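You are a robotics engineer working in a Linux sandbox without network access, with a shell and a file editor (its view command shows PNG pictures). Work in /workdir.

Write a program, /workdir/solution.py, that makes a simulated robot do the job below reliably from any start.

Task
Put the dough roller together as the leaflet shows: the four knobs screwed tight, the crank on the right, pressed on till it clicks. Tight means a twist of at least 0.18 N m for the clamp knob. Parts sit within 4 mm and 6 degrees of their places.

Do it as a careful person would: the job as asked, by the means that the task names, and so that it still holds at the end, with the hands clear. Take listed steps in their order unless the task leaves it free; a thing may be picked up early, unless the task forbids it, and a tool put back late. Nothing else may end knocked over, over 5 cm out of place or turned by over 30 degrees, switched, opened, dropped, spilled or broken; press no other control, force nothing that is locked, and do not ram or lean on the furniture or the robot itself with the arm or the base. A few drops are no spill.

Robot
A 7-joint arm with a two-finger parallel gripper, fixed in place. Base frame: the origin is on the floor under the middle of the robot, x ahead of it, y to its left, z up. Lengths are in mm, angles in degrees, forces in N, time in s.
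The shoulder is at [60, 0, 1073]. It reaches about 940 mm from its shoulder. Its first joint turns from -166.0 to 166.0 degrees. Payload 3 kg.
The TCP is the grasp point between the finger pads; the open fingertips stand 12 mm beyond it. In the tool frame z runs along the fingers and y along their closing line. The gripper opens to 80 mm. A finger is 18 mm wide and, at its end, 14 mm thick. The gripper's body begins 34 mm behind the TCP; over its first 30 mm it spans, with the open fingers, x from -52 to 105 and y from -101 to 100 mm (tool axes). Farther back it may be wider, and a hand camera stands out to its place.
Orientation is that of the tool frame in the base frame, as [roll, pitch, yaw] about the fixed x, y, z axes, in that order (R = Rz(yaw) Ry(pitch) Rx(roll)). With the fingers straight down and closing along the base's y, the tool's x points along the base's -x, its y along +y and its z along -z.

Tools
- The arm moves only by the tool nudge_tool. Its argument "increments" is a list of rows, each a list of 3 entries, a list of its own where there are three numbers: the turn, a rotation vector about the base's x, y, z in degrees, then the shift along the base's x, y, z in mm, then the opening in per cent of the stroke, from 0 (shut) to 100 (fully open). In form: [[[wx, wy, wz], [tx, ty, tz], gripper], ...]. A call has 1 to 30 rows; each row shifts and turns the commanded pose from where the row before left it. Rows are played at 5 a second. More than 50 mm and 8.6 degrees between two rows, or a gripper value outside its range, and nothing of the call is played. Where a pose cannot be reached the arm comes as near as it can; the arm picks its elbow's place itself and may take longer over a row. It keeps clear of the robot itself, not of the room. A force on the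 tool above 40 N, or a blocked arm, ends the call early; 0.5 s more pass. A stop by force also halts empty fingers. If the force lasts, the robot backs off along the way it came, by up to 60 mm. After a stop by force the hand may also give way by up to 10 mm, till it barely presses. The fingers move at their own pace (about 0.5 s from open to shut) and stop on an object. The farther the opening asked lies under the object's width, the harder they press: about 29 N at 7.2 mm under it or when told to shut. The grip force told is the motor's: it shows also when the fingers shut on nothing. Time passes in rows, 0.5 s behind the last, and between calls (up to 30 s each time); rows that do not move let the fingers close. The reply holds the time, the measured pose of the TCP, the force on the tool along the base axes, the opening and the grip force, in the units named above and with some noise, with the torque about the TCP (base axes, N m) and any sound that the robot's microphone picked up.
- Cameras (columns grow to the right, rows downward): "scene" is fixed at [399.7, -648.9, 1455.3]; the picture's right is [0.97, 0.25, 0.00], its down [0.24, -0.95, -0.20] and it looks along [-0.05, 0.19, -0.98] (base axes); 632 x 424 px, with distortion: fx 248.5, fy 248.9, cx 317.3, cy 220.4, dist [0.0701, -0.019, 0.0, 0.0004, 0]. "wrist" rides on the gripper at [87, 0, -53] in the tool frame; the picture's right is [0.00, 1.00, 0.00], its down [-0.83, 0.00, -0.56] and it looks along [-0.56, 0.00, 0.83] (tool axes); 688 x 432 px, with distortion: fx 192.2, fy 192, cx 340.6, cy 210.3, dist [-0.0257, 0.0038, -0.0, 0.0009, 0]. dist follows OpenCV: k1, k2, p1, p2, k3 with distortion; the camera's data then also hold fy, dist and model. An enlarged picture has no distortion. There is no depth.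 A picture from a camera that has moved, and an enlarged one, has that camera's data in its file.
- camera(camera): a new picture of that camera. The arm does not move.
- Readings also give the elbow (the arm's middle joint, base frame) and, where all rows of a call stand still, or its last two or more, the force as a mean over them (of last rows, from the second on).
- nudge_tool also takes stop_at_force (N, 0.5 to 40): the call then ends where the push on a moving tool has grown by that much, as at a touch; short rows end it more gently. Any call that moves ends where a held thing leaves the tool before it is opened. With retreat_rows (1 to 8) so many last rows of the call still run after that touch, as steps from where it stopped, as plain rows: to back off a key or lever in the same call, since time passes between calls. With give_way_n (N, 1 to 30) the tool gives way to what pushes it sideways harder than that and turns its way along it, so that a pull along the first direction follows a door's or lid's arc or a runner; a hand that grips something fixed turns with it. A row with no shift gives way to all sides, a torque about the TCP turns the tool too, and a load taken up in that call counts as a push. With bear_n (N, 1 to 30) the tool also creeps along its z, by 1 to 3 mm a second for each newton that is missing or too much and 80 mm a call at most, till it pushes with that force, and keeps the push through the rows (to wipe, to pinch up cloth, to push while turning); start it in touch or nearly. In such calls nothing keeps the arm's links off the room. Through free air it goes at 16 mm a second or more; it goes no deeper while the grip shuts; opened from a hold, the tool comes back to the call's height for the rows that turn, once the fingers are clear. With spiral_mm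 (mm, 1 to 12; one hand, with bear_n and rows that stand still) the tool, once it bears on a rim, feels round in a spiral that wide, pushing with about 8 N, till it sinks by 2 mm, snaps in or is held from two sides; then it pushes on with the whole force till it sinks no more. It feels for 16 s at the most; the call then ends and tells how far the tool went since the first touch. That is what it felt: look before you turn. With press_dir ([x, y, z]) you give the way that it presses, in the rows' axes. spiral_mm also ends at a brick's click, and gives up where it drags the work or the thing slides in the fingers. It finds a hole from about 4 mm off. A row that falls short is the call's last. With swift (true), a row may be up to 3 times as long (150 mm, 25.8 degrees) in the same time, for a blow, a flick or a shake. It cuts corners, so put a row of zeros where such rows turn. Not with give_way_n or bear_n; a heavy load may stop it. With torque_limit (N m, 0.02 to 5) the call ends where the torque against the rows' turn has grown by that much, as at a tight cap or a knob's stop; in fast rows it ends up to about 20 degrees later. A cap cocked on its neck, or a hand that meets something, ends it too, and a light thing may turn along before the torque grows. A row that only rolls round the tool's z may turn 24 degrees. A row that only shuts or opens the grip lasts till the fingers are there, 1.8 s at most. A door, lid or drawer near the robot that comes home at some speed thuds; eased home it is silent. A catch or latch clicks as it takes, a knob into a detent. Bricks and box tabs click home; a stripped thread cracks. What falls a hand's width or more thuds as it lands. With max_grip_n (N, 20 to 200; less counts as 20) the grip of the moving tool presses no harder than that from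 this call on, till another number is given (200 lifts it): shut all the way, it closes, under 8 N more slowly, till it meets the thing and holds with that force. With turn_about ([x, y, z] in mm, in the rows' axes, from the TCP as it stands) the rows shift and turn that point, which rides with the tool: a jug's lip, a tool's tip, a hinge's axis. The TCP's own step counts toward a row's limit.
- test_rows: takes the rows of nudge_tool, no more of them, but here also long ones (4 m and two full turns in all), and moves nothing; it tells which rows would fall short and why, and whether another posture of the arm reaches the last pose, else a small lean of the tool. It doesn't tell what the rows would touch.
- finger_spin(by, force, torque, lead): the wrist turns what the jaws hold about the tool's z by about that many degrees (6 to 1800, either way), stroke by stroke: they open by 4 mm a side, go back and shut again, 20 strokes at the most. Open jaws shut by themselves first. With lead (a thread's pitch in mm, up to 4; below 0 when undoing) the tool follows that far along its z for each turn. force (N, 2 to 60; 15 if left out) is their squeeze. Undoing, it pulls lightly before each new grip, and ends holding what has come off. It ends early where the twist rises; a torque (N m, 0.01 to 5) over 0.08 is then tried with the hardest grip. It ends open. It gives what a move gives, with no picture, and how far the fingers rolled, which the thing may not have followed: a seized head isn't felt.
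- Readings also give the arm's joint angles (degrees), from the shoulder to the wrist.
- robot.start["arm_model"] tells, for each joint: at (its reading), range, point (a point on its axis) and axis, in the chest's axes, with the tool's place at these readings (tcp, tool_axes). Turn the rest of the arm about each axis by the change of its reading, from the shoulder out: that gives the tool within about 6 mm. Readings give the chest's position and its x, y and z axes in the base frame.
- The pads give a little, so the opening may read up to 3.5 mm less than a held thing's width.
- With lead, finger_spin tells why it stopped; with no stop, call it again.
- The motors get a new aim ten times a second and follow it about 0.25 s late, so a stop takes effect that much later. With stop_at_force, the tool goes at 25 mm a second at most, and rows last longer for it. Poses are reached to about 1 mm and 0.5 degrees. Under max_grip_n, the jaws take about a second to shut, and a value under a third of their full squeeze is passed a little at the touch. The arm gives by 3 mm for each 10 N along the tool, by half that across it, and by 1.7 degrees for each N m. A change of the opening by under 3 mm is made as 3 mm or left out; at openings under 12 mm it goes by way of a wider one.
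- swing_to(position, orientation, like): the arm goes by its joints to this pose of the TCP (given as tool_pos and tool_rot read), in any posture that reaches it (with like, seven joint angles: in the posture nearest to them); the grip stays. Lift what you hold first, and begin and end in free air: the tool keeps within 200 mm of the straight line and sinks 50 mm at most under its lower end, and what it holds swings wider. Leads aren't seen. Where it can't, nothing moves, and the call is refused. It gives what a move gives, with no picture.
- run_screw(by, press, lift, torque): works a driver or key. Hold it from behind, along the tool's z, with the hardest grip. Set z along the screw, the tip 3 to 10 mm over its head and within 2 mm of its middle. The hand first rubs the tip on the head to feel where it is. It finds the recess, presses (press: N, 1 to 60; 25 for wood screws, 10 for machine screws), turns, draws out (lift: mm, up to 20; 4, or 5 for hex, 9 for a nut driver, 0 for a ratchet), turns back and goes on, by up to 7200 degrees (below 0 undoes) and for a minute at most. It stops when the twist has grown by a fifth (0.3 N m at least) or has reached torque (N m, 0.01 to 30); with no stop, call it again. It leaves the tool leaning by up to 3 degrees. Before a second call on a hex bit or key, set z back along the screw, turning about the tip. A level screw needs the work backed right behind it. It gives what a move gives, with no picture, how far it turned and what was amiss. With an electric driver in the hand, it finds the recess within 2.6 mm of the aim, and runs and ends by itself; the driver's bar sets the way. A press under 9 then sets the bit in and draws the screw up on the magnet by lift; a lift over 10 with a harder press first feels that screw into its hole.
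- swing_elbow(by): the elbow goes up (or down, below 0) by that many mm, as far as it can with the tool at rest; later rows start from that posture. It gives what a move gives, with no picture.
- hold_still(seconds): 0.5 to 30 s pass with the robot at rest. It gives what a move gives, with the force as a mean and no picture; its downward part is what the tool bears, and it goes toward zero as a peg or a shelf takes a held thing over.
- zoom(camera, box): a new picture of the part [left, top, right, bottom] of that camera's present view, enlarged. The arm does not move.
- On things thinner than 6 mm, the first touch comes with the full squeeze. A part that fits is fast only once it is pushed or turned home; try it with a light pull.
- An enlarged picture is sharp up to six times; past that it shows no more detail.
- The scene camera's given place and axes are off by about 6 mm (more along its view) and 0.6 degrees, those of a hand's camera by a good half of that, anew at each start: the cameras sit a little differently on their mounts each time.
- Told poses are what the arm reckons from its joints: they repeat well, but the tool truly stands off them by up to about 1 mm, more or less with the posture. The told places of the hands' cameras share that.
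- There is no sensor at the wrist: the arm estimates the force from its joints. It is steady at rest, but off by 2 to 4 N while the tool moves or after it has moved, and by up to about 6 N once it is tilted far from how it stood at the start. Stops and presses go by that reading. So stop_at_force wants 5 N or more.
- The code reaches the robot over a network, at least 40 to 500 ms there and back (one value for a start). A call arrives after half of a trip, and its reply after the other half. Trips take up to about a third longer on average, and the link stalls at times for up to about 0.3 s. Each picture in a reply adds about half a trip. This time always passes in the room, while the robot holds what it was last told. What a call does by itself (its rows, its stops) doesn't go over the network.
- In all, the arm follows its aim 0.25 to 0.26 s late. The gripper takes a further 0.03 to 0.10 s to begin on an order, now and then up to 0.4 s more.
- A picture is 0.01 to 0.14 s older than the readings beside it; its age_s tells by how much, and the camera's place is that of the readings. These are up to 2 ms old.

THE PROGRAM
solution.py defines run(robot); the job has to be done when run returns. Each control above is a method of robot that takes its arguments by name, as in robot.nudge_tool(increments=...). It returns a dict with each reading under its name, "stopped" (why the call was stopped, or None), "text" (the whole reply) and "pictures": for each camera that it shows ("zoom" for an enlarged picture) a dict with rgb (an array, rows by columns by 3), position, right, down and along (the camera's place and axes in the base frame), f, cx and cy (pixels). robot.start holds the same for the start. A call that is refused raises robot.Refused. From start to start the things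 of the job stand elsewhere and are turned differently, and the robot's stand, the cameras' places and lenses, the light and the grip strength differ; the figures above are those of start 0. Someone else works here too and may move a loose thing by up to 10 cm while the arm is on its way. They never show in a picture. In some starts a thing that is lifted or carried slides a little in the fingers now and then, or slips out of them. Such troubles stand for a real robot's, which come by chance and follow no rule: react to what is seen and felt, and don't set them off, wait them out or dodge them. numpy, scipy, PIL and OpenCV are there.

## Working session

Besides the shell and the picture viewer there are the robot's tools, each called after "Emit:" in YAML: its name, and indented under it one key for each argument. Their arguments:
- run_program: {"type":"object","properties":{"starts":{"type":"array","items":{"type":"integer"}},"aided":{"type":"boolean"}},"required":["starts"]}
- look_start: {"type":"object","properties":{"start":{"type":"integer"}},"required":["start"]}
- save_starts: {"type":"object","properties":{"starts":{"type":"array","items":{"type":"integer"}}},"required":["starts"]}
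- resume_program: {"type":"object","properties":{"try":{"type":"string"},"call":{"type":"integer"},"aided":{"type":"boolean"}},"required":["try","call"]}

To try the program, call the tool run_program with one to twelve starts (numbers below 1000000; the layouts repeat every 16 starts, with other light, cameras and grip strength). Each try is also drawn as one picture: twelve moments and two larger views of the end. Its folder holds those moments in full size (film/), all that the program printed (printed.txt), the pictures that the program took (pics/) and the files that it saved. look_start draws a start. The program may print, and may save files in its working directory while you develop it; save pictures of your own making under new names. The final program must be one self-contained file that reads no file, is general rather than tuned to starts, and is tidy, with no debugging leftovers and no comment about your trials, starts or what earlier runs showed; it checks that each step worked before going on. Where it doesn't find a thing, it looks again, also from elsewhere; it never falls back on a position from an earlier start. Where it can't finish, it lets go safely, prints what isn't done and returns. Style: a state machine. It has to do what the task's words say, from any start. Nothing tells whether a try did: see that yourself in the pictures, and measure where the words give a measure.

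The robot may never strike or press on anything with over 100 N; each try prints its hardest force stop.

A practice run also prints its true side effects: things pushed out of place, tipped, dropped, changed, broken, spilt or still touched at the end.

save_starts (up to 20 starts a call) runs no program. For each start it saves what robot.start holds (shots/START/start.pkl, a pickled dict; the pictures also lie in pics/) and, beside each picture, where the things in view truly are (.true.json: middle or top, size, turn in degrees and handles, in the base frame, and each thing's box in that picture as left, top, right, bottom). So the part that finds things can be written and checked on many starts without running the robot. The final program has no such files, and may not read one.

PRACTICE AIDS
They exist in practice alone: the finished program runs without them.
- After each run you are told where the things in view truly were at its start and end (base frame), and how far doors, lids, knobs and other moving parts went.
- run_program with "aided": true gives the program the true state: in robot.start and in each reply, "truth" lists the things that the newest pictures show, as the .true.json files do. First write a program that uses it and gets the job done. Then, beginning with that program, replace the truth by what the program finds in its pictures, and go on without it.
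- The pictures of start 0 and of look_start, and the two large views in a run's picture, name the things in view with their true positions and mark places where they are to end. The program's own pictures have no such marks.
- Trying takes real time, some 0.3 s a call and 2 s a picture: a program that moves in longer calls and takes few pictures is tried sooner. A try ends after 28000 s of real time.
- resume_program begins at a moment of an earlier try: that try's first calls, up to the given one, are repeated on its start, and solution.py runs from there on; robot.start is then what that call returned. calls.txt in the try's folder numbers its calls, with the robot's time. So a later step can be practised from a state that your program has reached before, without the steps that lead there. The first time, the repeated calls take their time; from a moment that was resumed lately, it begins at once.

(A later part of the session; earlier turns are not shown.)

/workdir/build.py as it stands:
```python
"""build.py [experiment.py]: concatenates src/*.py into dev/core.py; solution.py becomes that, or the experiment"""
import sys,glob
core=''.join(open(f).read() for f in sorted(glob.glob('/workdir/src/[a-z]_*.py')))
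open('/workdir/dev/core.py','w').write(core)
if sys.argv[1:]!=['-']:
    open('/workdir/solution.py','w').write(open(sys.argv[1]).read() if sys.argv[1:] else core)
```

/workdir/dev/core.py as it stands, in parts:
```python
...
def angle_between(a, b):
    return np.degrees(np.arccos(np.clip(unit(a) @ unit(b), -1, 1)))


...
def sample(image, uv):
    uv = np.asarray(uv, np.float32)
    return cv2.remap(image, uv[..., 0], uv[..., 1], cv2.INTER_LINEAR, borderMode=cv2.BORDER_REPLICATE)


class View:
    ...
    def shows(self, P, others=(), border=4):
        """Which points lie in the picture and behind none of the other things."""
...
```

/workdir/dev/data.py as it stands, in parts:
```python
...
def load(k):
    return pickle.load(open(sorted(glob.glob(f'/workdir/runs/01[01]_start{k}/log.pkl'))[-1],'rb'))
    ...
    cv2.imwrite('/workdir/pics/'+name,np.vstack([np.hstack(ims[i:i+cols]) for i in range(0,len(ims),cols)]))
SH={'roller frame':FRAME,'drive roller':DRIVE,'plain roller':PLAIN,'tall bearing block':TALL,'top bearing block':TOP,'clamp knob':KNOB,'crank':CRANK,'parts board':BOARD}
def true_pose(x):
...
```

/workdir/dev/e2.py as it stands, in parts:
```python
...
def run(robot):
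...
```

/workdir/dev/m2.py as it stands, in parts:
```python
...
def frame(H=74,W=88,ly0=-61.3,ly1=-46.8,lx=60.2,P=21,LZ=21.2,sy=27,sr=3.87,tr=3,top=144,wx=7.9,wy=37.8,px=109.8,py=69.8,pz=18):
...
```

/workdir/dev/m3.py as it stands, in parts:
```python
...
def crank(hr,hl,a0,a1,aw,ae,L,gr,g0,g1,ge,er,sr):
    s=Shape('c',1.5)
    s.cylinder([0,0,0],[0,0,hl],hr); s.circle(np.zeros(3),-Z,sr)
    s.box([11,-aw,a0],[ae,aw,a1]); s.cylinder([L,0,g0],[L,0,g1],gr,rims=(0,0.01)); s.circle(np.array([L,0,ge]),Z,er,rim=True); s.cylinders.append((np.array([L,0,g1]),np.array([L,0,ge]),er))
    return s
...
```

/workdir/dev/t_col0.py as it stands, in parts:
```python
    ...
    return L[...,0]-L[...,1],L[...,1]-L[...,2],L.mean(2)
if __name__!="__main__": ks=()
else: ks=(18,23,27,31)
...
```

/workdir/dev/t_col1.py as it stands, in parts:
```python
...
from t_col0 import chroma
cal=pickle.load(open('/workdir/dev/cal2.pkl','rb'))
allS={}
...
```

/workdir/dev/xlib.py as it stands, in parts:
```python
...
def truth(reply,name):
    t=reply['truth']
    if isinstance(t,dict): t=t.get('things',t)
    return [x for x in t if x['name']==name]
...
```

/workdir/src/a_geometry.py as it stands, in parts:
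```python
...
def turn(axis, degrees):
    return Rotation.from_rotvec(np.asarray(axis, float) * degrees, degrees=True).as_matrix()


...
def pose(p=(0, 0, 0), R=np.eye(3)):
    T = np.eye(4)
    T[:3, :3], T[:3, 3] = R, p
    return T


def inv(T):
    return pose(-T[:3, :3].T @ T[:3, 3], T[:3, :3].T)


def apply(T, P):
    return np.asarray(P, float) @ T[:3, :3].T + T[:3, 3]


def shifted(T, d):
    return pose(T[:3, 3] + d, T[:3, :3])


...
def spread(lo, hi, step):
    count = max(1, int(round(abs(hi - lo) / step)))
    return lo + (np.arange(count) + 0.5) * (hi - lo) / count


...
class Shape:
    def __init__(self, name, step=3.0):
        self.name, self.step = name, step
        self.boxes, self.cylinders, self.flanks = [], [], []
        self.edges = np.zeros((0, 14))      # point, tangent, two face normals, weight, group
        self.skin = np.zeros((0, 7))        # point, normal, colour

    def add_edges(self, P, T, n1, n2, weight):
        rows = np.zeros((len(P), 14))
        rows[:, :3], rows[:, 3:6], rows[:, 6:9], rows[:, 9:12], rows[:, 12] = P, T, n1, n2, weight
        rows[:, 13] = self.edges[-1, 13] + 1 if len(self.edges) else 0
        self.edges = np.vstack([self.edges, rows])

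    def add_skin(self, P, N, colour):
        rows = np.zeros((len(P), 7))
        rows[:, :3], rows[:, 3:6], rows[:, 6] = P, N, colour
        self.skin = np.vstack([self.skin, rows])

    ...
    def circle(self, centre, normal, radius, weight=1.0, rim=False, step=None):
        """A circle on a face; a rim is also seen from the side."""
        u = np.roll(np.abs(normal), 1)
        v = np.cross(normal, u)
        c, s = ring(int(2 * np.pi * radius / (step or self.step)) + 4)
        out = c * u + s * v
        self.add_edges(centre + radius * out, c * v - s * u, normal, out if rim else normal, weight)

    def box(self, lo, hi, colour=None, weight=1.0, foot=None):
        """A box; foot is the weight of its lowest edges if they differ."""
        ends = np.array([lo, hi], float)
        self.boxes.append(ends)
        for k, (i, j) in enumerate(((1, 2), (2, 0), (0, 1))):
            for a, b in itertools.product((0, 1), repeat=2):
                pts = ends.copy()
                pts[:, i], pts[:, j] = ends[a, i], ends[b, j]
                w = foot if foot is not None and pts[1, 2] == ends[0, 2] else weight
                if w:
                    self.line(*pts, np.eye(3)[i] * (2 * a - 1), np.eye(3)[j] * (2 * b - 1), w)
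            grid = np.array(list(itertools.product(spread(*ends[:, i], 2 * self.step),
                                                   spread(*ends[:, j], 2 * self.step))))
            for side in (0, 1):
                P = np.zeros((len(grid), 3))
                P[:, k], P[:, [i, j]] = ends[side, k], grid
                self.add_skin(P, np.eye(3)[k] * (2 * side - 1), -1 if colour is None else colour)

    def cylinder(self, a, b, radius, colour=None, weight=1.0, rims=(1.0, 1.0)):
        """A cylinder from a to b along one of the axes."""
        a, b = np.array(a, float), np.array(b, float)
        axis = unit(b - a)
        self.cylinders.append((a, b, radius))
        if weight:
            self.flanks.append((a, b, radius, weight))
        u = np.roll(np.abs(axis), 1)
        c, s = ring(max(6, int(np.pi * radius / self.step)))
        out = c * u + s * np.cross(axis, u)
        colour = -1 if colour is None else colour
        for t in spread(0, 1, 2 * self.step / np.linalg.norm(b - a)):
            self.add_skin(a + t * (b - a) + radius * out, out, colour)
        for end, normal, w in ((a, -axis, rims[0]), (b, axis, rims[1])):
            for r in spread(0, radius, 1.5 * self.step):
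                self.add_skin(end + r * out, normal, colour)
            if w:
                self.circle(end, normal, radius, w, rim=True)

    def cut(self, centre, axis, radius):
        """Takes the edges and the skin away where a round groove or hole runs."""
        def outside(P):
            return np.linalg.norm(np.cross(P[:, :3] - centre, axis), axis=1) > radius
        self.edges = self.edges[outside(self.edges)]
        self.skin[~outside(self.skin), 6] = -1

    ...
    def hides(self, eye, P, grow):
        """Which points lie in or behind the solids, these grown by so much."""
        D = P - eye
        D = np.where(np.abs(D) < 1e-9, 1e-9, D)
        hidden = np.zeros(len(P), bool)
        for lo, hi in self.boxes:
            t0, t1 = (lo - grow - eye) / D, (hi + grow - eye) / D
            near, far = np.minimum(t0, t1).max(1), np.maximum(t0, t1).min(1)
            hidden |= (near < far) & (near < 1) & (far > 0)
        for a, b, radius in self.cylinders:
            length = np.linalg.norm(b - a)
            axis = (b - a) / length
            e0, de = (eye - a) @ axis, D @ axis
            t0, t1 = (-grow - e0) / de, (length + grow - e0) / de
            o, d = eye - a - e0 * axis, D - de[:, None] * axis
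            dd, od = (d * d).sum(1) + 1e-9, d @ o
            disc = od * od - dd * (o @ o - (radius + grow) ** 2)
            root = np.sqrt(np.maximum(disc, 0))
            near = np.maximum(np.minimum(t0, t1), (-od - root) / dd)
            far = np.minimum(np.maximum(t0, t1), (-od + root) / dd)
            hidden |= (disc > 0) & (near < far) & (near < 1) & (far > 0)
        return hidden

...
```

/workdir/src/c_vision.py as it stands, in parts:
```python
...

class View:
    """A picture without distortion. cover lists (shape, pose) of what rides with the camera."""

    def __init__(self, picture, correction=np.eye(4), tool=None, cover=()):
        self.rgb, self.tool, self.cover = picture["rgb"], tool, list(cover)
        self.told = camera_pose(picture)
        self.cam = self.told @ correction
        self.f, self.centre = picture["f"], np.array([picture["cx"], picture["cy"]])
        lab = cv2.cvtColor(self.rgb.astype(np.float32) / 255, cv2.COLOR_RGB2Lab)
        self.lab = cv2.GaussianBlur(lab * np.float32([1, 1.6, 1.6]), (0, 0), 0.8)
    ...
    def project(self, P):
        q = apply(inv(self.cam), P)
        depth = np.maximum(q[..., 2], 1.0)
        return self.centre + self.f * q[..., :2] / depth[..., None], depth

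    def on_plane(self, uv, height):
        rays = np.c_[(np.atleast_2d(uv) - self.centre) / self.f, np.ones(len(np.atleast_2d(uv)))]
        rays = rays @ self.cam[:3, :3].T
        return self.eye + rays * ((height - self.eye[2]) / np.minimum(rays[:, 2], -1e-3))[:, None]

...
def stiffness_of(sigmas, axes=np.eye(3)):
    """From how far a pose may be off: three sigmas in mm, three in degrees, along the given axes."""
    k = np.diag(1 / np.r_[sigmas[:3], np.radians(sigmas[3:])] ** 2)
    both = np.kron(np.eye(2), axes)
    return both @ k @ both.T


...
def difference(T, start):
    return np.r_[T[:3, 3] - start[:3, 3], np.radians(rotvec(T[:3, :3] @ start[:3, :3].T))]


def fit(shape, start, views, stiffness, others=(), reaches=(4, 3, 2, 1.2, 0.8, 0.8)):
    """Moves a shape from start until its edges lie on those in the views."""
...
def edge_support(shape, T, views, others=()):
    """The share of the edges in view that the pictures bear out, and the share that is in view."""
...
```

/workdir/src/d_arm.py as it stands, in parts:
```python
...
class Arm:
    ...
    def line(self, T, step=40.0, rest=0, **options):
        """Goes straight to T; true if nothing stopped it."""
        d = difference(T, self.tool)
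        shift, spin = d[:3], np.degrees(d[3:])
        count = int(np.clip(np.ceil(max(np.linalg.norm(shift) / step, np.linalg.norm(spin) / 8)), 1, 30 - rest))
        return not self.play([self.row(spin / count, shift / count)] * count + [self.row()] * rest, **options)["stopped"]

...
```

```bash
cd /workdir && python3 - <<'E'
import re
s=open('src/a_geometry.py').read()
s=s.replace("""np.zeros((0, 7))        # point, normal, colour""","""np.zeros((0, 8))        # point, normal, colour, area""")
s=s.replace("""    def add_skin(self, P, N, colour):
        rows = np.zeros((len(P), 7))
        rows[:, :3], rows[:, 3:6], rows[:, 6] = P, N, colour
""","""    def add_skin(self, P, N, colour, area):
        rows = np.zeros((len(P), 8))
        rows[:, :3], rows[:, 3:6], rows[:, 6], rows[:, 7] = P, N, -1 if colour is None else colour, area / len(P)
""")
s=s.replace("""self.add_skin(P, np.eye(3)[k] * (2 * side - 1), -1 if colour is None else colour)""","""self.add_skin(P, np.eye(3)[k] * (2 * side - 1), colour, np.prod((ends[1] - ends[0])[[i, j]]))""")
s=s.replace("""        colour = -1 if colour is None else colour
        for t in spread(0, 1, 2 * self.step / np.linalg.norm(b - a)):
            self.add_skin(a + t * (b - a) + radius * out, out, colour)
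        for end, normal, w in ((a, -axis, rims[0]), (b, axis, rims[1])):
            for r in spread(0, radius, 1.5 * self.step):
                self.add_skin(end + r * out, normal, colour)
""","""        length = np.linalg.norm(b - a)
        steps, radii = spread(0, length, 2 * self.step), spread(0, radius, 2 * self.step)
        for t in steps:
            self.add_skin(a + t * axis + radius * out, out, colour, 2 * np.pi * radius * length / len(steps))
        for end, normal, w in ((a, -axis, rims[0]), (b, axis, rims[1])):
            for r in radii:
                self.add_skin(end + r * out, normal, colour, 2 * np.pi * r * radius / len(radii))
""")
open('src/a_geometry.py','w').write(s)
E
cat > src/b_parts.py <<'E'


# --------------------------------------------------------------------------
# The dough roller's parts and the things around them
# --------------------------------------------------------------------------

RED, CREAM, BLACK, STEEL, WOOD, BRASS, LABEL, PAPER = range(8)

WALL_X, STUD_Y = 88.0, 27.0         # the studs stand at +-WALL_X, +-STUD_Y in the frame
SHAFT_Z, STUD_TOP = 74.5, 144.0     # heights over the frame's foot
TALL_H, TOP_H, KNOB_H = 42.0, 20.0, 20.0
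BOARD_H = 8.0
COLLAR_X, SHAFT_END = 103.0, 117.0  # along the drive roller, from its middle
CRANK_THROW, HUB_LENGTH = 56.0, 20.3


def rest_on(shape, R, height, yaws):
    """Notes a way in which the shape can lie: its axes, its origin's height and the headings that differ."""
    shape.rests.append((R, height, yaws))


def make_frame():
    """Origin under its middle, the label at -y, so that its right side is +x."""
    s = Shape("frame", 4.0, RED)
    s.box((-109.8, -69.8, 2), (109.8, 69.8, 18.3), RED, weight=0.4, foot=0.15)
    for x in (-WALL_X, WALL_X):
        s.box((x - 7.9, -37.8, 21.2), (x + 7.9, 37.8, SHAFT_Z), RED, foot=0.4)
        s.cut((x, 0, SHAFT_Z), X, 7.0)
        for y in (-STUD_Y, STUD_Y):
            s.cylinder((x, y, SHAFT_Z), (x, y, STUD_TOP - 1), 3.87, weight=0.3, rims=(0, 0))
            s.circle(np.array([x, y, STUD_TOP]), Z, 3.0, step=1.2)
    s.skin = s.skin[~((np.abs(s.skin[:, 0]) < 63) & (np.abs(s.skin[:, 1] + 54) < 11) & (s.skin[:, 5] > 0))]
    for y in (-58.5, -49.5):
        s.add_skin(np.c_[spread(-58, 58, 4.0), np.full((29, 2), (y, 21.3))], Z, LABEL, 1200.0)
    corners = [(-60.2, -61.3, 21.3), (60.2, -61.3, 21.3), (60.2, -46.8, 21.3), (-60.2, -46.8, 21.3)]
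    for k in range(4):
        s.line(corners[k - 1], corners[k], Z, Z, 2.0)
    rest_on(s, np.eye(3), 0, range(0, 360, 12))
    return s


def make_roller(name, drive):
    """Along x; the drive roller has its collar and its long end at +x."""
    s = Shape(name, 3.0, STEEL)
    s.cylinder((-76.4, 0, 0), (76.4, 0, 0), 20.0, STEEL, rims=(2.0, 2.0))
    s.cylinder((-98.4, 0, 0), (-78, 0, 0), 6.0, STEEL, weight=0.4, rims=(2.0, 0))
    if drive:
        s.cylinder((78, 0, 0), (99.2, 0, 0), 6.0, STEEL, weight=0.4, rims=(0, 0))
        s.cylinder((99.2, 0, 0), (COLLAR_X, 0, 0), 9.6, BRASS, rims=(2.0, 2.0))
        s.cylinder((COLLAR_X, 0, 0), (SHAFT_END - 0.8, 0, 0), 6.0, STEEL, weight=0.4, rims=(0, 2.0))
    else:
        s.cylinder((78, 0, 0), (98.4, 0, 0), 6.0, STEEL, weight=0.4, rims=(0, 2.0))
    rest_on(s, np.eye(3), 20, range(0, 360 if drive else 180, 10))
    return s


def make_block(name, height, colour, grooves):
    """Origin in its middle, its length along y; grooves tells on which of its z faces they run."""
    s, h = Shape(name, 2.0, colour), height / 2 - 0.1
    s.box((-7.9, -37.85, -h), (7.9, 37.85, h), colour)
    for side in grooves:
        s.cut((0, 0, side * h), X, 7.0)
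        a = np.radians(spread(0, 180, 22.5))[:, None]
        for face in (-1, 1):
            s.line((-7.9, face * 6.5, side * h), (7.9, face * 6.5, side * h), side * Z, side * Z, 0.7)
            s.add_edges(face * 7.9 * X + side * h * Z + 6.4 * (np.cos(a) * Y - side * np.sin(a) * Z),
                        np.sin(a) * Y + side * np.cos(a) * Z, face * X, face * X, 1.0)
    for y in (-STUD_Y, STUD_Y):
        on_face = np.abs(s.skin[:, 5]) > 0.5
        s.skin[on_face & (np.hypot(s.skin[:, 0], s.skin[:, 1] - y) < 5.8), 6] = -1
        for side in (-1, 1):
            s.circle(np.array([0, y, side * h]), side * Z, 4.6, 1.5, step=1.8)
    rest_on(s, np.eye(3), height / 2, range(0, 180, 12))
    rest_on(s, turn(Y, 90), 8, range(0, 360 // len(grooves), 12))
    rest_on(s, turn(X, 90), 38, range(0, 360 // len(grooves), 15))
    if len(grooves) == 1:
        rest_on(s, turn(Y, 180), height / 2, range(0, 180, 12))
    return s


def make_knob():
    """Origin in its middle; the threaded hole opens towards -z."""
    s = Shape("knob", 1.6, BLACK)
    s.cylinder((0, 0, -4.5), (0, 0, 8.5), 12.5, BLACK, rims=(0.6, 0.6))
    s.cylinder((0, 0, -10), (0, 0, -4.5), 8.5, BLACK, weight=0.3, rims=(0.3, 0))
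    s.circle(10 * Z, Z, 11.3)
    s.circle(-10 * Z, -Z, 4.2)
    rest_on(s, np.eye(3), KNOB_H / 2, [0])
    rest_on(s, turn(Y, 180), KNOB_H / 2, [0])
    rest_on(s, turn(Y, 90), 12.5, range(0, 360, 20))
    return s


def make_crank():
    """Origin in the socket's mouth, z along hub and handle, x along the arm."""
    s = Shape("crank", 2.0, STEEL)
    s.cylinder((0, 0, 0), (0, 0, HUB_LENGTH), 12.0, STEEL)
    s.circle(np.zeros(3), -Z, 7.0, 0.5)
    s.box((11, -7.3, 14.2), (63.7, 7.3, 19.0), STEEL)
    s.cylinder((CRANK_THROW, 0, 30), (CRANK_THROW, 0, 68), 9.95, WOOD, rims=(0, 0))
    s.cylinder((CRANK_THROW, 0, 68), (CRANK_THROW, 0, 70.5), 8.6, WOOD, weight=0, rims=(0, 0.6))
    s.cylinder((CRANK_THROW, 0, 19), (CRANK_THROW, 0, 30), 8.0, WOOD, weight=0, rims=(0, 0))
    rest_on(s, np.eye(3), 4, range(0, 360, 15))
    for side in (-90, 90):
        rest_on(s, turn(X, side), 12, range(0, 360, 12))
    return s


def make_board():
    """The parts board with the peg and the rest for the crank."""
    s = Shape("board", 6.0, WOOD)
    s.box((-105, -125, 0), (105, 125, BOARD_H - 0.5), WOOD, foot=0.3)
    s.step = 1.5
    s.cylinder((75, 30, BOARD_H), (75, 30, 20), 5.0, rims=(0, 1.0))
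    s.box((63, 80, BOARD_H), (87, 92, 22), foot=0)
    rest_on(s, np.eye(3), 0, range(0, 360, 10))
    return s


def make_leaflet():
    """The leaflet stands like a tent; only its rough place matters."""
    s = Shape("leaflet", 12.0, PAPER)
    for z in spread(0, 265, 38):
        half = 97 * (1 - z / 265)
        s.boxes.append(np.array([(-212, -half - 7, z - 19), (212, half + 7, z + 19)]))
        for side in (-1, 1):
            row = np.c_[spread(-210, 210, 30), np.full((14, 2), (side * (half + 8), z))]
            s.add_skin(row, (0, 0.94 * side, 0.34), PAPER, 420 * 40.0)
    rest_on(s, np.eye(3), 0, range(0, 180, 10))
    return s


def make_hand(opening):
    """The gripper in the tool frame."""
    s, y = Shape("hand"), opening / 2
    for lo, hi in (((-9, y, -9), (9, y + 14.5, 12)), ((-10, y + 5, -24), (10, y + 22, -9)),
                   ((-10.5, y, -34), (10.5, y + 26.5, -24))):
        s.boxes += [np.array([lo, hi]), np.array([hi, lo]) * (1, -1, 1)]
    s.boxes = [np.sort(b, axis=0) for b in s.boxes]
    for lo, hi in (((-20, -102, -55), (20, 102, -34)), ((-27, -104, -80), (27, 104, -55)),
                   ((-32, -104, -145), (32, 104, -80)), ((-54, -24, -92), (-25, 24, -47))):
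        s.boxes.append(np.array([lo, hi], float))
    return s


FRAME = make_frame()
DRIVE, PLAIN = make_roller("drive roller", True), make_roller("plain roller", False)
TALL = make_block("tall block", TALL_H, CREAM, (-1, 1))
TOP = make_block("top block", TOP_H, RED, (-1,))
KNOB, CRANK, BOARD, LEAFLET = make_knob(), make_crank(), make_board(), make_leaflet()
E
python3 - <<'E'
s=open('/workdir/src/a_geometry.py').read()
s=s.replace("""    def __init__(self, name, step=3.0):
        self.name, self.step = name, step
        self.boxes, self.cylinders, self.flanks = [], [], []
""","""    def __init__(self, name, step=3.0, colour=None):
        self.name, self.step, self.colour = name, step, colour
        self.boxes, self.cylinders, self.flanks, self.rests = [], [], [], []
""")
open('/workdir/src/a_geometry.py','w').write(s)
s=open('/workdir/src/c_vision.py').read()
s=s.replace('''class View:
''','''def log_colour(rgb):
    """Red over green, green over blue and brightness, as logarithms: shadows change only the last."""
    L = np.log(cv2.GaussianBlur(rgb.astype(np.float32), (0, 0), 1.0) + 6)
    return np.dstack([L[..., 0] - L[..., 1], L[..., 1] - L[..., 2], L.mean(2)])


class View:
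''')
open('/workdir/src/c_vision.py','w').write(s)
E
cat > src/d_search.py <<'E'


# --------------------------------------------------------------------------
# Searching a picture for a shape by its colours
# --------------------------------------------------------------------------

class Colours:
    """For each material, how much each pixel of a view looks like it (-1 to 1; 0 where nothing is known)."""

    def __init__(self, view, table=None, known=()):
        self.view = view
        picture = log_colour(view.rgb)
        if table is None:
            table = np.median(picture[::4, ::4], axis=(0, 1))
        a, b, light = (picture - np.float32(table)).transpose(2, 0, 1)
        grey, red = -a - b, (a - b - 0.3) / 0.15
        maps = {RED: red, LABEL: -red,
                CREAM: np.minimum.reduce([(grey - 0.08) / 0.05, (0.34 - grey) / 0.08, (light + 0.15) / 0.25]),
                BLACK: np.maximum(np.minimum((grey - 0.13) / 0.07, (-0.25 - light) / 0.2),
                                  np.minimum((-1.1 - light) / 0.25, -red)),
                STEEL: np.minimum((grey - 0.12) / 0.08, (light + 0.8) / 0.3),
                WOOD: np.minimum((-grey - 0.13) / 0.07, -red),
                BRASS: (b - 0.1) / 0.1,
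                PAPER: np.maximum(np.minimum((grey - 0.05) / 0.05, (light + 0.7) / 0.3), np.minimum(red, 0))}
        self.maps = np.clip([maps[k] for k in range(len(maps))], -1, 1)
        self.maps[:, [0, -1]] = self.maps[:, :, [0, -1]] = 0
        self.erase([*view.cover, *known])

    def erase(self, things, grow=2.0):
        rows, columns = self.maps.shape[1:]
        uv = np.mgrid[1:columns + 2:3, 1:rows + 2:3].T
        far = self.view.eye + 3000 * self.view.rays(uv.reshape(-1, 2))
        hidden = np.zeros(len(far), bool)
        for shape, T in things:
            hidden |= shape.hides(apply(inv(T), self.view.eye), apply(inv(T), far), grow)
        self.maps[:, hidden.reshape(uv.shape[:2]).repeat(3, 0).repeat(3, 1)[:rows, :columns]] = 0

    def blobs(self, colour, height, least):
        """The pixels of each patch of a colour that covers so many square mm at that height."""
        mask = (cv2.blur(self.maps[colour], (3, 3)) > 0.15).astype(np.uint8)
        count, labels, stats, middles = cv2.connectedComponentsWithStats(
            cv2.morphologyEx(mask, cv2.MORPH_CLOSE, np.ones((5, 5), np.uint8)))
        size = self.view.project(self.view.on_plane(middles, height))[1] / self.view.f
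        return [np.argwhere(labels == k)[:, ::-1] for k in range(1, count)
                if stats[k, cv2.CC_STAT_AREA] > max(20, least / size[k] ** 2) and size[k] * self.view.f < 2000]

    def paint(self, shape, T):
        """The skin that tells a shape's colour: pixels, materials and areas. Pale sides mirror the table."""
        eye, S = apply(inv(T), self.view.eye), shape.skin
        look = eye - S[:, :3]
        weight = S[:, 7] * (look * S[:, 3:6]).sum(1) / np.linalg.norm(look, axis=1)
        pale = (S[:, 6] == CREAM) | (S[:, 6] == STEEL)
        weight[pale] *= np.clip(2.5 * S[pale, 3:6] @ T[2, :3] - 0.8, 0, 1)
        keep = np.flatnonzero((weight > 0) & (S[:, 6] >= 0))
        keep = keep[~shape.hides(eye, S[keep, :3], -0.5)]
        uv, depth = self.view.project(apply(T, S[keep, :3]))
        return uv, S[keep, 6].astype(int), weight[keep] * (self.view.f / depth) ** 2

    def read(self, uv, colours):
        u, v = np.clip(np.rint(uv).astype(int), 0, np.array(self.maps.shape[:0:-1]) - 1).T
        return self.maps[colours[:, None], v.reshape(len(colours), -1), u.reshape(len(colours), -1)]

    def likeness(self, shape, T):
        """How well the colours bear out a pose: the mean over the skin in view, and the share that is in view."""
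        uv, colours, area = self.paint(shape, T)
        value = self.read(uv, colours)[:, 0]
        seen = area @ (value != 0) + 1e-6
        return area @ value / seen, seen / (area.sum() + 1e-3)

    def slide(self, shape, T, pixels):
        """Moves a pose on its level so that its main colour centres on the best of the pixels: score, pose."""
        def key(T):
            uv, colours, area = self.paint(shape, T)
            return uv, colours, area, np.average(uv, axis=0, weights=area * (colours == shape.colour) + 1e-9)

        def carried(T, start, end):
            a, b = self.view.on_plane([start, end], T[2, 3] + 10)
            return shifted(T, b - a)

        T = carried(T, self.view.project(T[:3, 3] + 10 * Z)[0], pixels.mean(0))
        uv, colours, area, middle = key(T)
        if not len(uv):
            return -np.inf, T, middle
        scores = area @ self.read(((uv - middle)[:, None] + pixels).reshape(-1, 2), colours)
        best = pixels[scores.argmax()]
        return scores.max(), carried(T, middle, best), best

    def match(self, shape, blob, levels, rests=None):
        """For each way the shape can lie, its likeliest pose in a blob: (score, pose), the best first."""
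        step = max(2, int(np.sqrt(len(blob) / 150)))
        pixels = blob[(blob % step == 0).all(1)]
        near = np.mgrid[-3:4, -3:4].reshape(2, -1).T * step / 3
        found = []
        for R, height, yaws in (rests or shape.rests) if len(pixels) else ():
            spot = self.view.on_plane(pixels.mean(0), np.mean(levels))[0]
            tried = [self.slide(shape, pose((*spot[:2], level + height), turn(Z, yaw) @ R), pixels)
                     for yaw in yaws for level in levels]
            _, T, pixel = max(tried, key=lambda t: t[0])
            rise = np.diff(levels)[0] / 3 if len(levels) > 1 else 0
            tried = [self.slide(shape, pose(T[:3, 3] + dz * Z, turn(Z, yaw) @ T[:3, :3]), pixel + near)
                     for yaw in (-6, -3, 0, 3, 6)[:len(yaws)] for dz in {-rise, 0, rise}]
            found.append(max(tried, key=lambda t: t[0])[:2])
        return sorted(found, key=lambda f: -f[0])
E
python3 - <<'E'
s=open('/workdir/src/c_vision.py').read()
s=s.replace('''    def on_plane(self, uv, height):
        rays = np.c_[(np.atleast_2d(uv) - self.centre) / self.f, np.ones(len(np.atleast_2d(uv)))]
        rays = rays @ self.cam[:3, :3].T
''','''    def rays(self, uv):
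        uv = np.atleast_2d(uv)
        return np.c_[(uv - self.centre) / self.f, np.ones(len(uv))] @ self.cam[:3, :3].T

    def on_plane(self, uv, height):
        rays = self.rays(uv)
''')
open('/workdir/src/c_vision.py','w').write(s)
E
git mv 2>/dev/null; mv src/d_arm.py src/e_arm.py; python3 build.py -
cat > dev/t_frame.py <<'E'
from data import *
for k in range(16,32):
    D=load(k); f=truth(D['start'],'roller frame')[0]
    F=pose((*f['centre'][:2],740),turn(Z,f['yaw']))
    for e,levels in ((D['log'][0],range(650,901,40)),(D['log'][1],range(690,811,20))):
        t0=time.time()
        v=View(e['pic'],cover=[(make_hand(80),e['told'])] if 'told' in e else []); c=Colours(v); out=[]
        for blob in c.blobs(RED,740,4000):
            for s,T in c.match(FRAME,blob,list(levels)):
                out.append((c.likeness(FRAME,T),s/len(blob),T))
        out.sort(key=lambda o:-o[0][0]*min(o[1],1))
        print(k,e['tag'],'%.1fs'%(time.time()-t0),*['| %.2f %.2f %.2f %s %.0f'%(*o[0],o[1],difference(o[2],F)[:3].round(),np.degrees(difference(o[2],F)[5])) for o in out[:3]],end='')
        if 'told' in e:
            T=fit(FRAME,out[0][2],[v],stiffness_of((15,15,15,.01,.01,5)),reaches=(8,6,5,4,3,2,1.5,1))
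            print(' fit',difference(T,F)[:3].round(1),'%.1f'%np.degrees(difference(T,F)[5]),'%.2f'%edge_support(FRAME,T,[v])[0],end='')
        print()
E
python3 dev/t_frame.py
```

```text
16 scene 1.5s | 0.63 1.00 0.78 [ -9. -22.   3.] 1 | -0.32 1.00 -1.20 [ 344. -377. -103.] -86
16 survey 0.9s | 0.73 0.75 0.76 [-11.  22.  57.] 178 fit [-9.7 19.2 65.3] -179.7 0.38
17 scene 1.0s | 0.95 1.00 0.89 [ -7.  -7. -10.] 1
17 survey 0.9s | 1.00 1.00 0.91 [ 4. -3.  3.] 1 fit [ 2.8 -1.2  1. ] 0.2 0.87
18 scene 1.7s | 0.98 1.00 1.05 [ 4.  1. 17.] -0 | 0.23 0.59 0.28 [1079. -865. -103.] -6
18 survey 0.9s | 1.00 1.00 0.88 [ 1. -6. -3.] -0 fit [ 0.6 -1.8  0.8] 0.1 0.92
19 scene 1.6s | 0.85 1.00 0.87 [ 11. -11. -10.] -0 | 0.12 1.00 0.50 [ 117. -328. -103.] -45
19 survey 0.9s | 0.99 1.00 0.87 [-5.  0.  3.] -0 fit [-2.   0.3  5. ] 0.3 0.94
20 scene 2.5s | 0.94 1.00 0.91 [  2.  31. -37.] 1 | -0.18 1.00 -0.38 [-817.  503. -103.] -8 | 0.01 1.00 0.13 [-1354.   497.  -103.] -179
20 survey 1.0s | 1.00 1.00 0.88 [-4. -5. -3.] 1 fit [-3.  -4.4  2.2] 0.1 0.92
21 scene 1.5s | -0.35 1.00 -1.22 [ 455. -282. -103.] 28 | 0.12 1.00 0.13 [ 109.  -69. -103.] 139
21 survey 1.1s | 0.99 1.00 0.93 [-2.  1.  3.] 1 fit [-4.1  0.3 -2.8] 0.6 0.93
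22 scene 6.0s | 0.91 1.00 1.01 [  1. -12.   3.] -1 | 0.50 0.55 1.07 [623. 322. 163.] -178 | 0.50 0.78 1.37 [590. 334. 163.] -157
22 survey 0.8s | 1.00 1.00 0.91 [-0. -0. -3.] -1 fit [-1.5 -1.  -3.4] -0.7 0.92
23 scene 2.9s | 0.95 1.00 0.97 [7. 7. 3.] 0 | 0.44 1.00 0.43 [638. 559. -63.] 81 | -0.00 1.00 0.02 [ 554. 1121. -103.] -177
23 survey 1.1s | 1.00 1.00 0.94 [-6. -4.  3.] 0 fit [-5.3 -3.3  1.9] 0.2 0.88
24 scene 6.3s | 0.91 1.00 0.88 [ 6. -9.  3.] 1 | 0.56 1.00 0.41 [-145. 1716.  -10.] -65 | 0.74 0.39 0.21 [1244. 1800.  163.] 49
24 survey 1.1s | 0.93 1.00 0.84 [ 6. -3.  3.] 1 fit [ 4.6 -2.  -0.8] 0.6 0.53
25 scene 3.5s | 0.94 1.00 0.97 [1. 7. 3.] -1 | -0.36 1.00 -1.64 [ 300. -367. -103.] 44 | 0.44 1.00 0.27 [745. 510. -77.] 47
25 survey 1.0s | 0.98 1.00 0.86 [-3.  7.  3.] -1 fit [-2.4  4.5  4.7] -0.8 0.89
26 scene 2.2s | -0.48 1.00 -2.60 [  79. -285. -103.] -121 | 0.97 1.00 0.91 [-10.  -4.   3.] -1 | -0.26 1.00 -0.66 [1057. -751. -103.] 98
26 survey 1.0s | 0.99 1.00 0.90 [ 1.  5. -3.] -1 fit [ 0.4  2.8 -2.5] -0.1 0.92
27 scene 1.2s | 0.96 1.00 0.99 [7. 6. 3.] -2
27 survey 1.9s | 1.00 1.00 0.89 [ -4.   1. -10.] -2 | 0.02 0.58 0.07 [419. 238. -50.] -71 fit [-3.8  2.8 -1.5] -0.6 0.87
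28 scene 0.9s | 0.97 1.00 0.93 [ 7. -1.  3.] -2
28 survey 0.9s | 0.95 1.00 0.91 [-4. -1.  3.] -2 fit [-2.6  0.5 -0.1] -0.9 0.85
29 scene 0.9s | 0.98 1.00 0.88 [-10.  -3.   3.] -1
29 survey 0.9s | 0.99 1.00 0.93 [ 2.  1. 10.] -1 fit [ 3.1 -0.2  1.8] -0.3 0.91
30 scene 3.3s | 0.81 1.00 0.81 [  7. -20.  17.] -1 | 0.45 1.00 0.35 [-516.  266.   43.] -61 | -0.24 1.00 -0.65 [ 378.  305. -103.] 23
30 survey 1.6s | 1.00 1.00 0.92 [-1.  5. -3.] -1 | 0.16 0.47 0.34 [457. 174. -57.] -7 fit [ 0.5  3.6 -2.3] 0.0 0.91
31 scene 2.0s | 0.89 1.00 0.97 [14.  7. 17.] 1 | -0.12 0.50 -0.37 [ 382.  207. -103.] -2
31 survey 0.8s | 1.00 1.00 0.90 [-1.  3. -3.] 1 fit [ 0.8  3.2 -3.8] -0.4 0.90
```

```bash
cd /workdir && cat > dev/t_det.py <<'E'
from data import *
cal=pickle.load(open('/workdir/dev/cal2.pkl','rb'))
def table_ref(V,F):
    P=apply(F,[(x,y,0) for x in range(-100,101,10) for y in (-110,-100,100,110)])
    return np.median(np.vstack([sample(log_colour(v.rgb),v.project(P[v.shows(P,[(FRAME,F)])])[0][None])[0] for v in V]),axis=0)
def setup(k):
    D=load(k); F,C=cal[k]
    V=[(e,View(e['pic'],C,e['told'],[(make_hand(80),e['told'])])) for e in D['log'][1:]]
    return D,F,V,table_ref([v for e,v in V if e['tag']=='calib'],F)
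CEN={'frame':(0,0,72),'drive roller':(9,0,0),'crank':(27,0,36),'board':(0,0,11)}
def nearest(e,shape,T):
    t=e['truth']; t=t.get('things',t) if isinstance(t,dict) else t
    c=apply(T,CEN.get(shape.name,(0,0,0)))
    L=[x for x in t if SH.get(x['name']) is shape]
    if not L: return 999,None
    x=min(L,key=lambda x:np.linalg.norm(c-x['centre']))
    return np.linalg.norm(c-x['centre']),x
if __name__=='__main__':
  for k in map(int,sys.argv[2:]):
    D,F,V,ref=setup(k); ims=[]
    for e,v in V:
        if e['tag']!=sys.argv[1]: continue
        c=Colours(v,ref,[(FRAME,F)]); items=[]; z=F[2,3]
        for shape,least,levels in ((DRIVE,1500,[z+8]),(PLAIN,1500,[z+8]),(TALL,250,[z+5]),(TOP,250,[z+5]),(KNOB,150,[z+5]),(CRANK,100,[z+5])):
            t0=time.time(); out=[]
            for blob in c.blobs(shape.colour,z+20,least):
                for s,T in c.match(shape,blob,levels):
                    if s<=0: continue
                    l0=c.likeness(shape,T)
                    if l0[0]<0.2 or l0[1]<0.6: continue
                    T=fit(shape,T,[v],stiffness_of((5,5,3,4,4,6)),[(FRAME,F)])
                    sup=edge_support(shape,T,[v],[(FRAME,F)]); l=c.likeness(shape,T)
                    d,x=nearest(e,shape,T)
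                    out.append('[%s%.0f e%.2f c%.2f/%.2f s%.2f t%.0f/%s]'%('*' if d<8 else '',d,sup[0],l[0],l[1],s/len(blob),angle_between(T[:3,2],Z),x and x['tilt']))
            if out: print(k,shape.name,'%.1fs'%(time.time()-t0),*out)
E
python3 dev/t_det.py survey 18 | cut -c1-700
```

```text
18 drive roller 0.2s [*1 e0.88 c0.82/1.00 s0.69 t0/90] [82 e0.82 c0.93/0.85 s0.60 t1/90]
18 plain roller 0.1s [80 e0.88 c0.82/1.00 s0.70 t0/90] [*1 e0.89 c0.93/0.89 s0.59 t0/90]
18 tall block 0.3s [517 e0.40 c0.38/1.00 s0.12 t89/8] [536 e0.31 c0.23/1.00 s0.08 t1/8] [638 e0.29 c0.28/0.78 s0.19 t90/8] [604 e0.35 c0.67/1.00 s0.18 t2/8] [563 e0.34 c0.70/1.00 s0.16 t91/8] [593 e0.15 c0.23/0.61 s0.17 t91/8] [35 e0.24 c0.60/0.54 s0.54 t90/0] [46 e0.22 c0.23/1.00 s0.23 t91/8]
18 top block 0.3s [*3 e0.98 c0.95/1.00 s0.66 t1/0] [*6 e0.49 c0.86/1.00 s0.65 t84/0] [*3 e0.88 c0.91/1.00 s0.57 t179/0] [*6 e0.51 c0.68/1.00 s0.72 t90/0] [*4 e0.94 c0.84/1.00 s0.71 t1/0] [*4 e0.87 c0.80/1.00 s0.60 t179/0] [37 e0.24 c0.29/1.00 s0.20 t89/0]
18 knob 0.1s [*5 e0.60 c0.94/1.00 s0.40 t180/0] [*1 e0.61 c0.89/1.00 s0.39 t90/0] [*3 e0.86 c0.92/1.00 s0.38 t1/0]
18 crank 0.7s [648 e0.25 c0.95/1.00 s0.35 t1/90] [663 e0.29 c0.91/1.00 s0.27 t90/90] [619 e0.26 c0.84/1.00 s0.27 t90/90] [695 e0.26 c0.95/0.99 s0.26 t90/90] [716 e0.13 c0.84/1.00 s0.22 t90/90] [692 e0.27 c0.61/0.99 s0.18 t0/90] [57 e0.20 c0.68/0.87 s1.63 t90/90] [63 e0.13 c0.66/0.86 s1.62 t90/90] [62 e0.30 c0.52/0.94 s1.29 t0/90] [97 e0.23 c0.76/1.00 s0.94 t90/90] [104 e0.19 c0.67/1.00 s0.87 t90/90] [93 e0.29 c0.47/1.00 s0.66 t1/90]
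18 drive roller 0.1s [376 e0.19 c0.42/0.74 s0.25 t1/90]
18 plain roller 0.1s [436 e0.20 c0.45/0.72 s0.25 t0/90]
18 tall block 0.8s [19 e0.48 c0.53/1.00 s0.42 t89/0] [*2 e0.91 c0.29/1.00 s0.37 t1/0] [21 e0.36 c0.56/1.00 s0.45 t90/8] [*0 e0.86 c0.56/1.00 s0.40 t6/8] [293 e0.35 c0.77/0.89 s0.24 t90/8] [272 e0.25 c0.96/0.98 s0.10 t0/8] [221 e0.20 c0.98/1.00 s0.10 t90/8] [301 e0.19 c0.20/0.95 s0.04 t0/0] [123 e0.19 c0.22/0.84 s0.23 t0/0] [117 e0.23 c0.19/0.71 s0.48 t90/0] [146 e0.05 c0.19/0.72 s0.42 t0/0]
18 top block 0.5s [*5 e0.54 c0.84/1.00 s0.83 t88/0] [*3 e0.79 c0.99/1.00 s0.74 t2/0] [*3 e0.76 c0.99/1.00 s0.62 t178/0] [34 e0.23 c0.37/1.00 s0.20 t89/0] [*3 e0.94 c0.89/1.00 s0.82 t1/0] [*5 e0.56 c0.73/1.00 s0.81 t90/0] [*3 e0.86 c0.85/1.00 s0.67 t179/0] [36 e0.28 c0.16/1.00 s0.12 t90/0] [391 e0.65 c0.77/0.74 s0.56 t88/0] [390 e0.55 c0.82/0.71 s0.54 t0/0] [390 e0.56 c0.78/0.68 s0.47 t180/0]
18 knob 0.3s [*2 e0.42 c0.72/1.00 s0.78 t90/0] [*3 e0.72 c0.57/1.00 s0.75 t1/0] [*4 e0.55 c0.60/1.00 s0.73 t179/0] [*3 e0.81 c0.74/1.00 s0.81 t0/0] [*2 e0.50 c0.82/1.00 s0.81 t90/0] [*4 e0.56 c0.81/1.00 s0.80 t180/0] [*1 e0.52 c0.73/1.00 s0.90 t90/0] [*3 e0.85 c0.54/1.00 s0.85 t0/0] [*3 e0.57 c0.66/1.00 s0.84 t179/0] [*5 e0.81 c0.76/1.00 s0.87 t0/0] [8 e0.55 c0.79/1.00 s0.86 t89/0] [*5 e0.59 c0.80/1.00 s0.86 t180/0]
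18 crank 1.0s [120 e0.31 c0.53/1.00 s2.88 t90/90] [127 e0.24 c0.54/1.00 s2.87 t90/90] [123 e0.41 c0.31/1.00 s1.25 t1/90] [89 e0.39 c0.77/1.00 s1.11 t89/90] [45 e0.43 c0.81/1.00 s1.10 t89/90] [82 e0.34 c0.64/1.00 s0.76 t1/90] [*2 e0.81 c0.93/1.00 s2.10 t90/90] [16 e0.31 c0.68/1.00 s1.55 t90/90] [27 e0.42 c0.75/1.00 s1.25 t1/90] [108 e0.25 c0.75/1.00 s1.20 t90/90] [86 e0.24 c0.64/1.00 s1.04 t90/90] [106 e0.21 c0.47/1.00 s0.65 t1/90]
18 drive roller 0.3s [*1 e0.62 c0.79/1.00 s0.84 t0/90] [81 e0.45 c0.79/1.00 s0.83 t0/90] [372 e0.32 c0.90/0.61 s0.30 t1/90]
18 plain roller 0.2s [80 e0.59 c0.79/1.00 s0.85 t1/90] [*1 e0.53 c0.79/1.00 s0.87 t0/90] [420 e0.33 c0.91/0.63 s0.30 t0/90]
18 tall block 0.3s [615 e0.36 c0.29/1.00 s0.34 t90/8] [380 e0.36 c0.99/0.99 s0.27 t90/8] [370 e0.21 c1.00/0.98 s0.08 t0/8] [375 e0.20 c0.98/1.00 s0.08 t89/8]
18 knob 0.1s [562 e0.25 c0.99/0.90 s0.23 t91/0] [557 e0.38 c0.88/0.92 s0.22 t0/0] [557 e0.30 c0.92/0.88 s0.21 t180/0]
18 crank 0.7s [657 e0.34 c0.95/1.00 s0.33 t90/90] [631 e0.27 c0.90/1.00 s0.28 t2/90] [645 e0.36 c0.91/1.00 s0.21 t91/90] [695 e0.26 c0.92/1.00 s0.36 t90/90] [676 e0.22 c0.89/1.00 s0.23 t90/90] [698 e0.14 c0.81/1.00 s0.23 t1/90]
```

```bash
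cd /workdir && python3 - <<'E'
import sys; sys.path.insert(0,'dev')
from data import *
D=load(28)
for i,e in enumerate(D['log'][1:]):
    t=e['truth']; t=t.get('things',t) if isinstance(t,dict) else t
    k=[x['centre'][:2] for x in t if x['name']=='clamp knob' and abs(x['centre'][1]-320)<15]
    if i>8: print(i,e['tag'],e['told'][:3,3].round(),k)
E
```

```text
9 near [236. 707. 926.] [[576.0, 326.0]]
10 near [622. 444. 916.] [[576.0, 326.0]]
11 close [602. 430. 823.] [[576.0, 326.0]]
12 near [703. 471. 919.] [[576.0, 326.0]]
13 close [684. 457. 826.] [[576.0, 326.0]]
14 near [513. 295. 916.] [[576.0, 326.0]]
15 close [494. 282. 823.] [[576.0, 326.0]]
16 near [597. 339. 915.] [[576.0, 326.0]]
17 close [576. 326. 823.] [[652.0, 316.0]]
18 near [696. 376. 927.] [[657.0, 316.0]]
19 close [675. 364. 834.] [[657.0, 316.0]]
20 near [604. 274. 916.] [[657.0, 316.0]]
21 close [583. 263. 823.] [[657.0, 316.0]]
22 near [672. 262. 916.] [[657.0, 316.0]]
23 close [650. 252. 824.] [[657.0, 316.0]]
24 near [767. 290. 913.] [[657.0, 316.0]]
25 close [745. 281. 821.] [[657.0, 316.0]]
26 near [674. 182. 908.] [[657.0, 316.0]]
27 close [651. 175. 815.] [[657.0, 316.0]]
```

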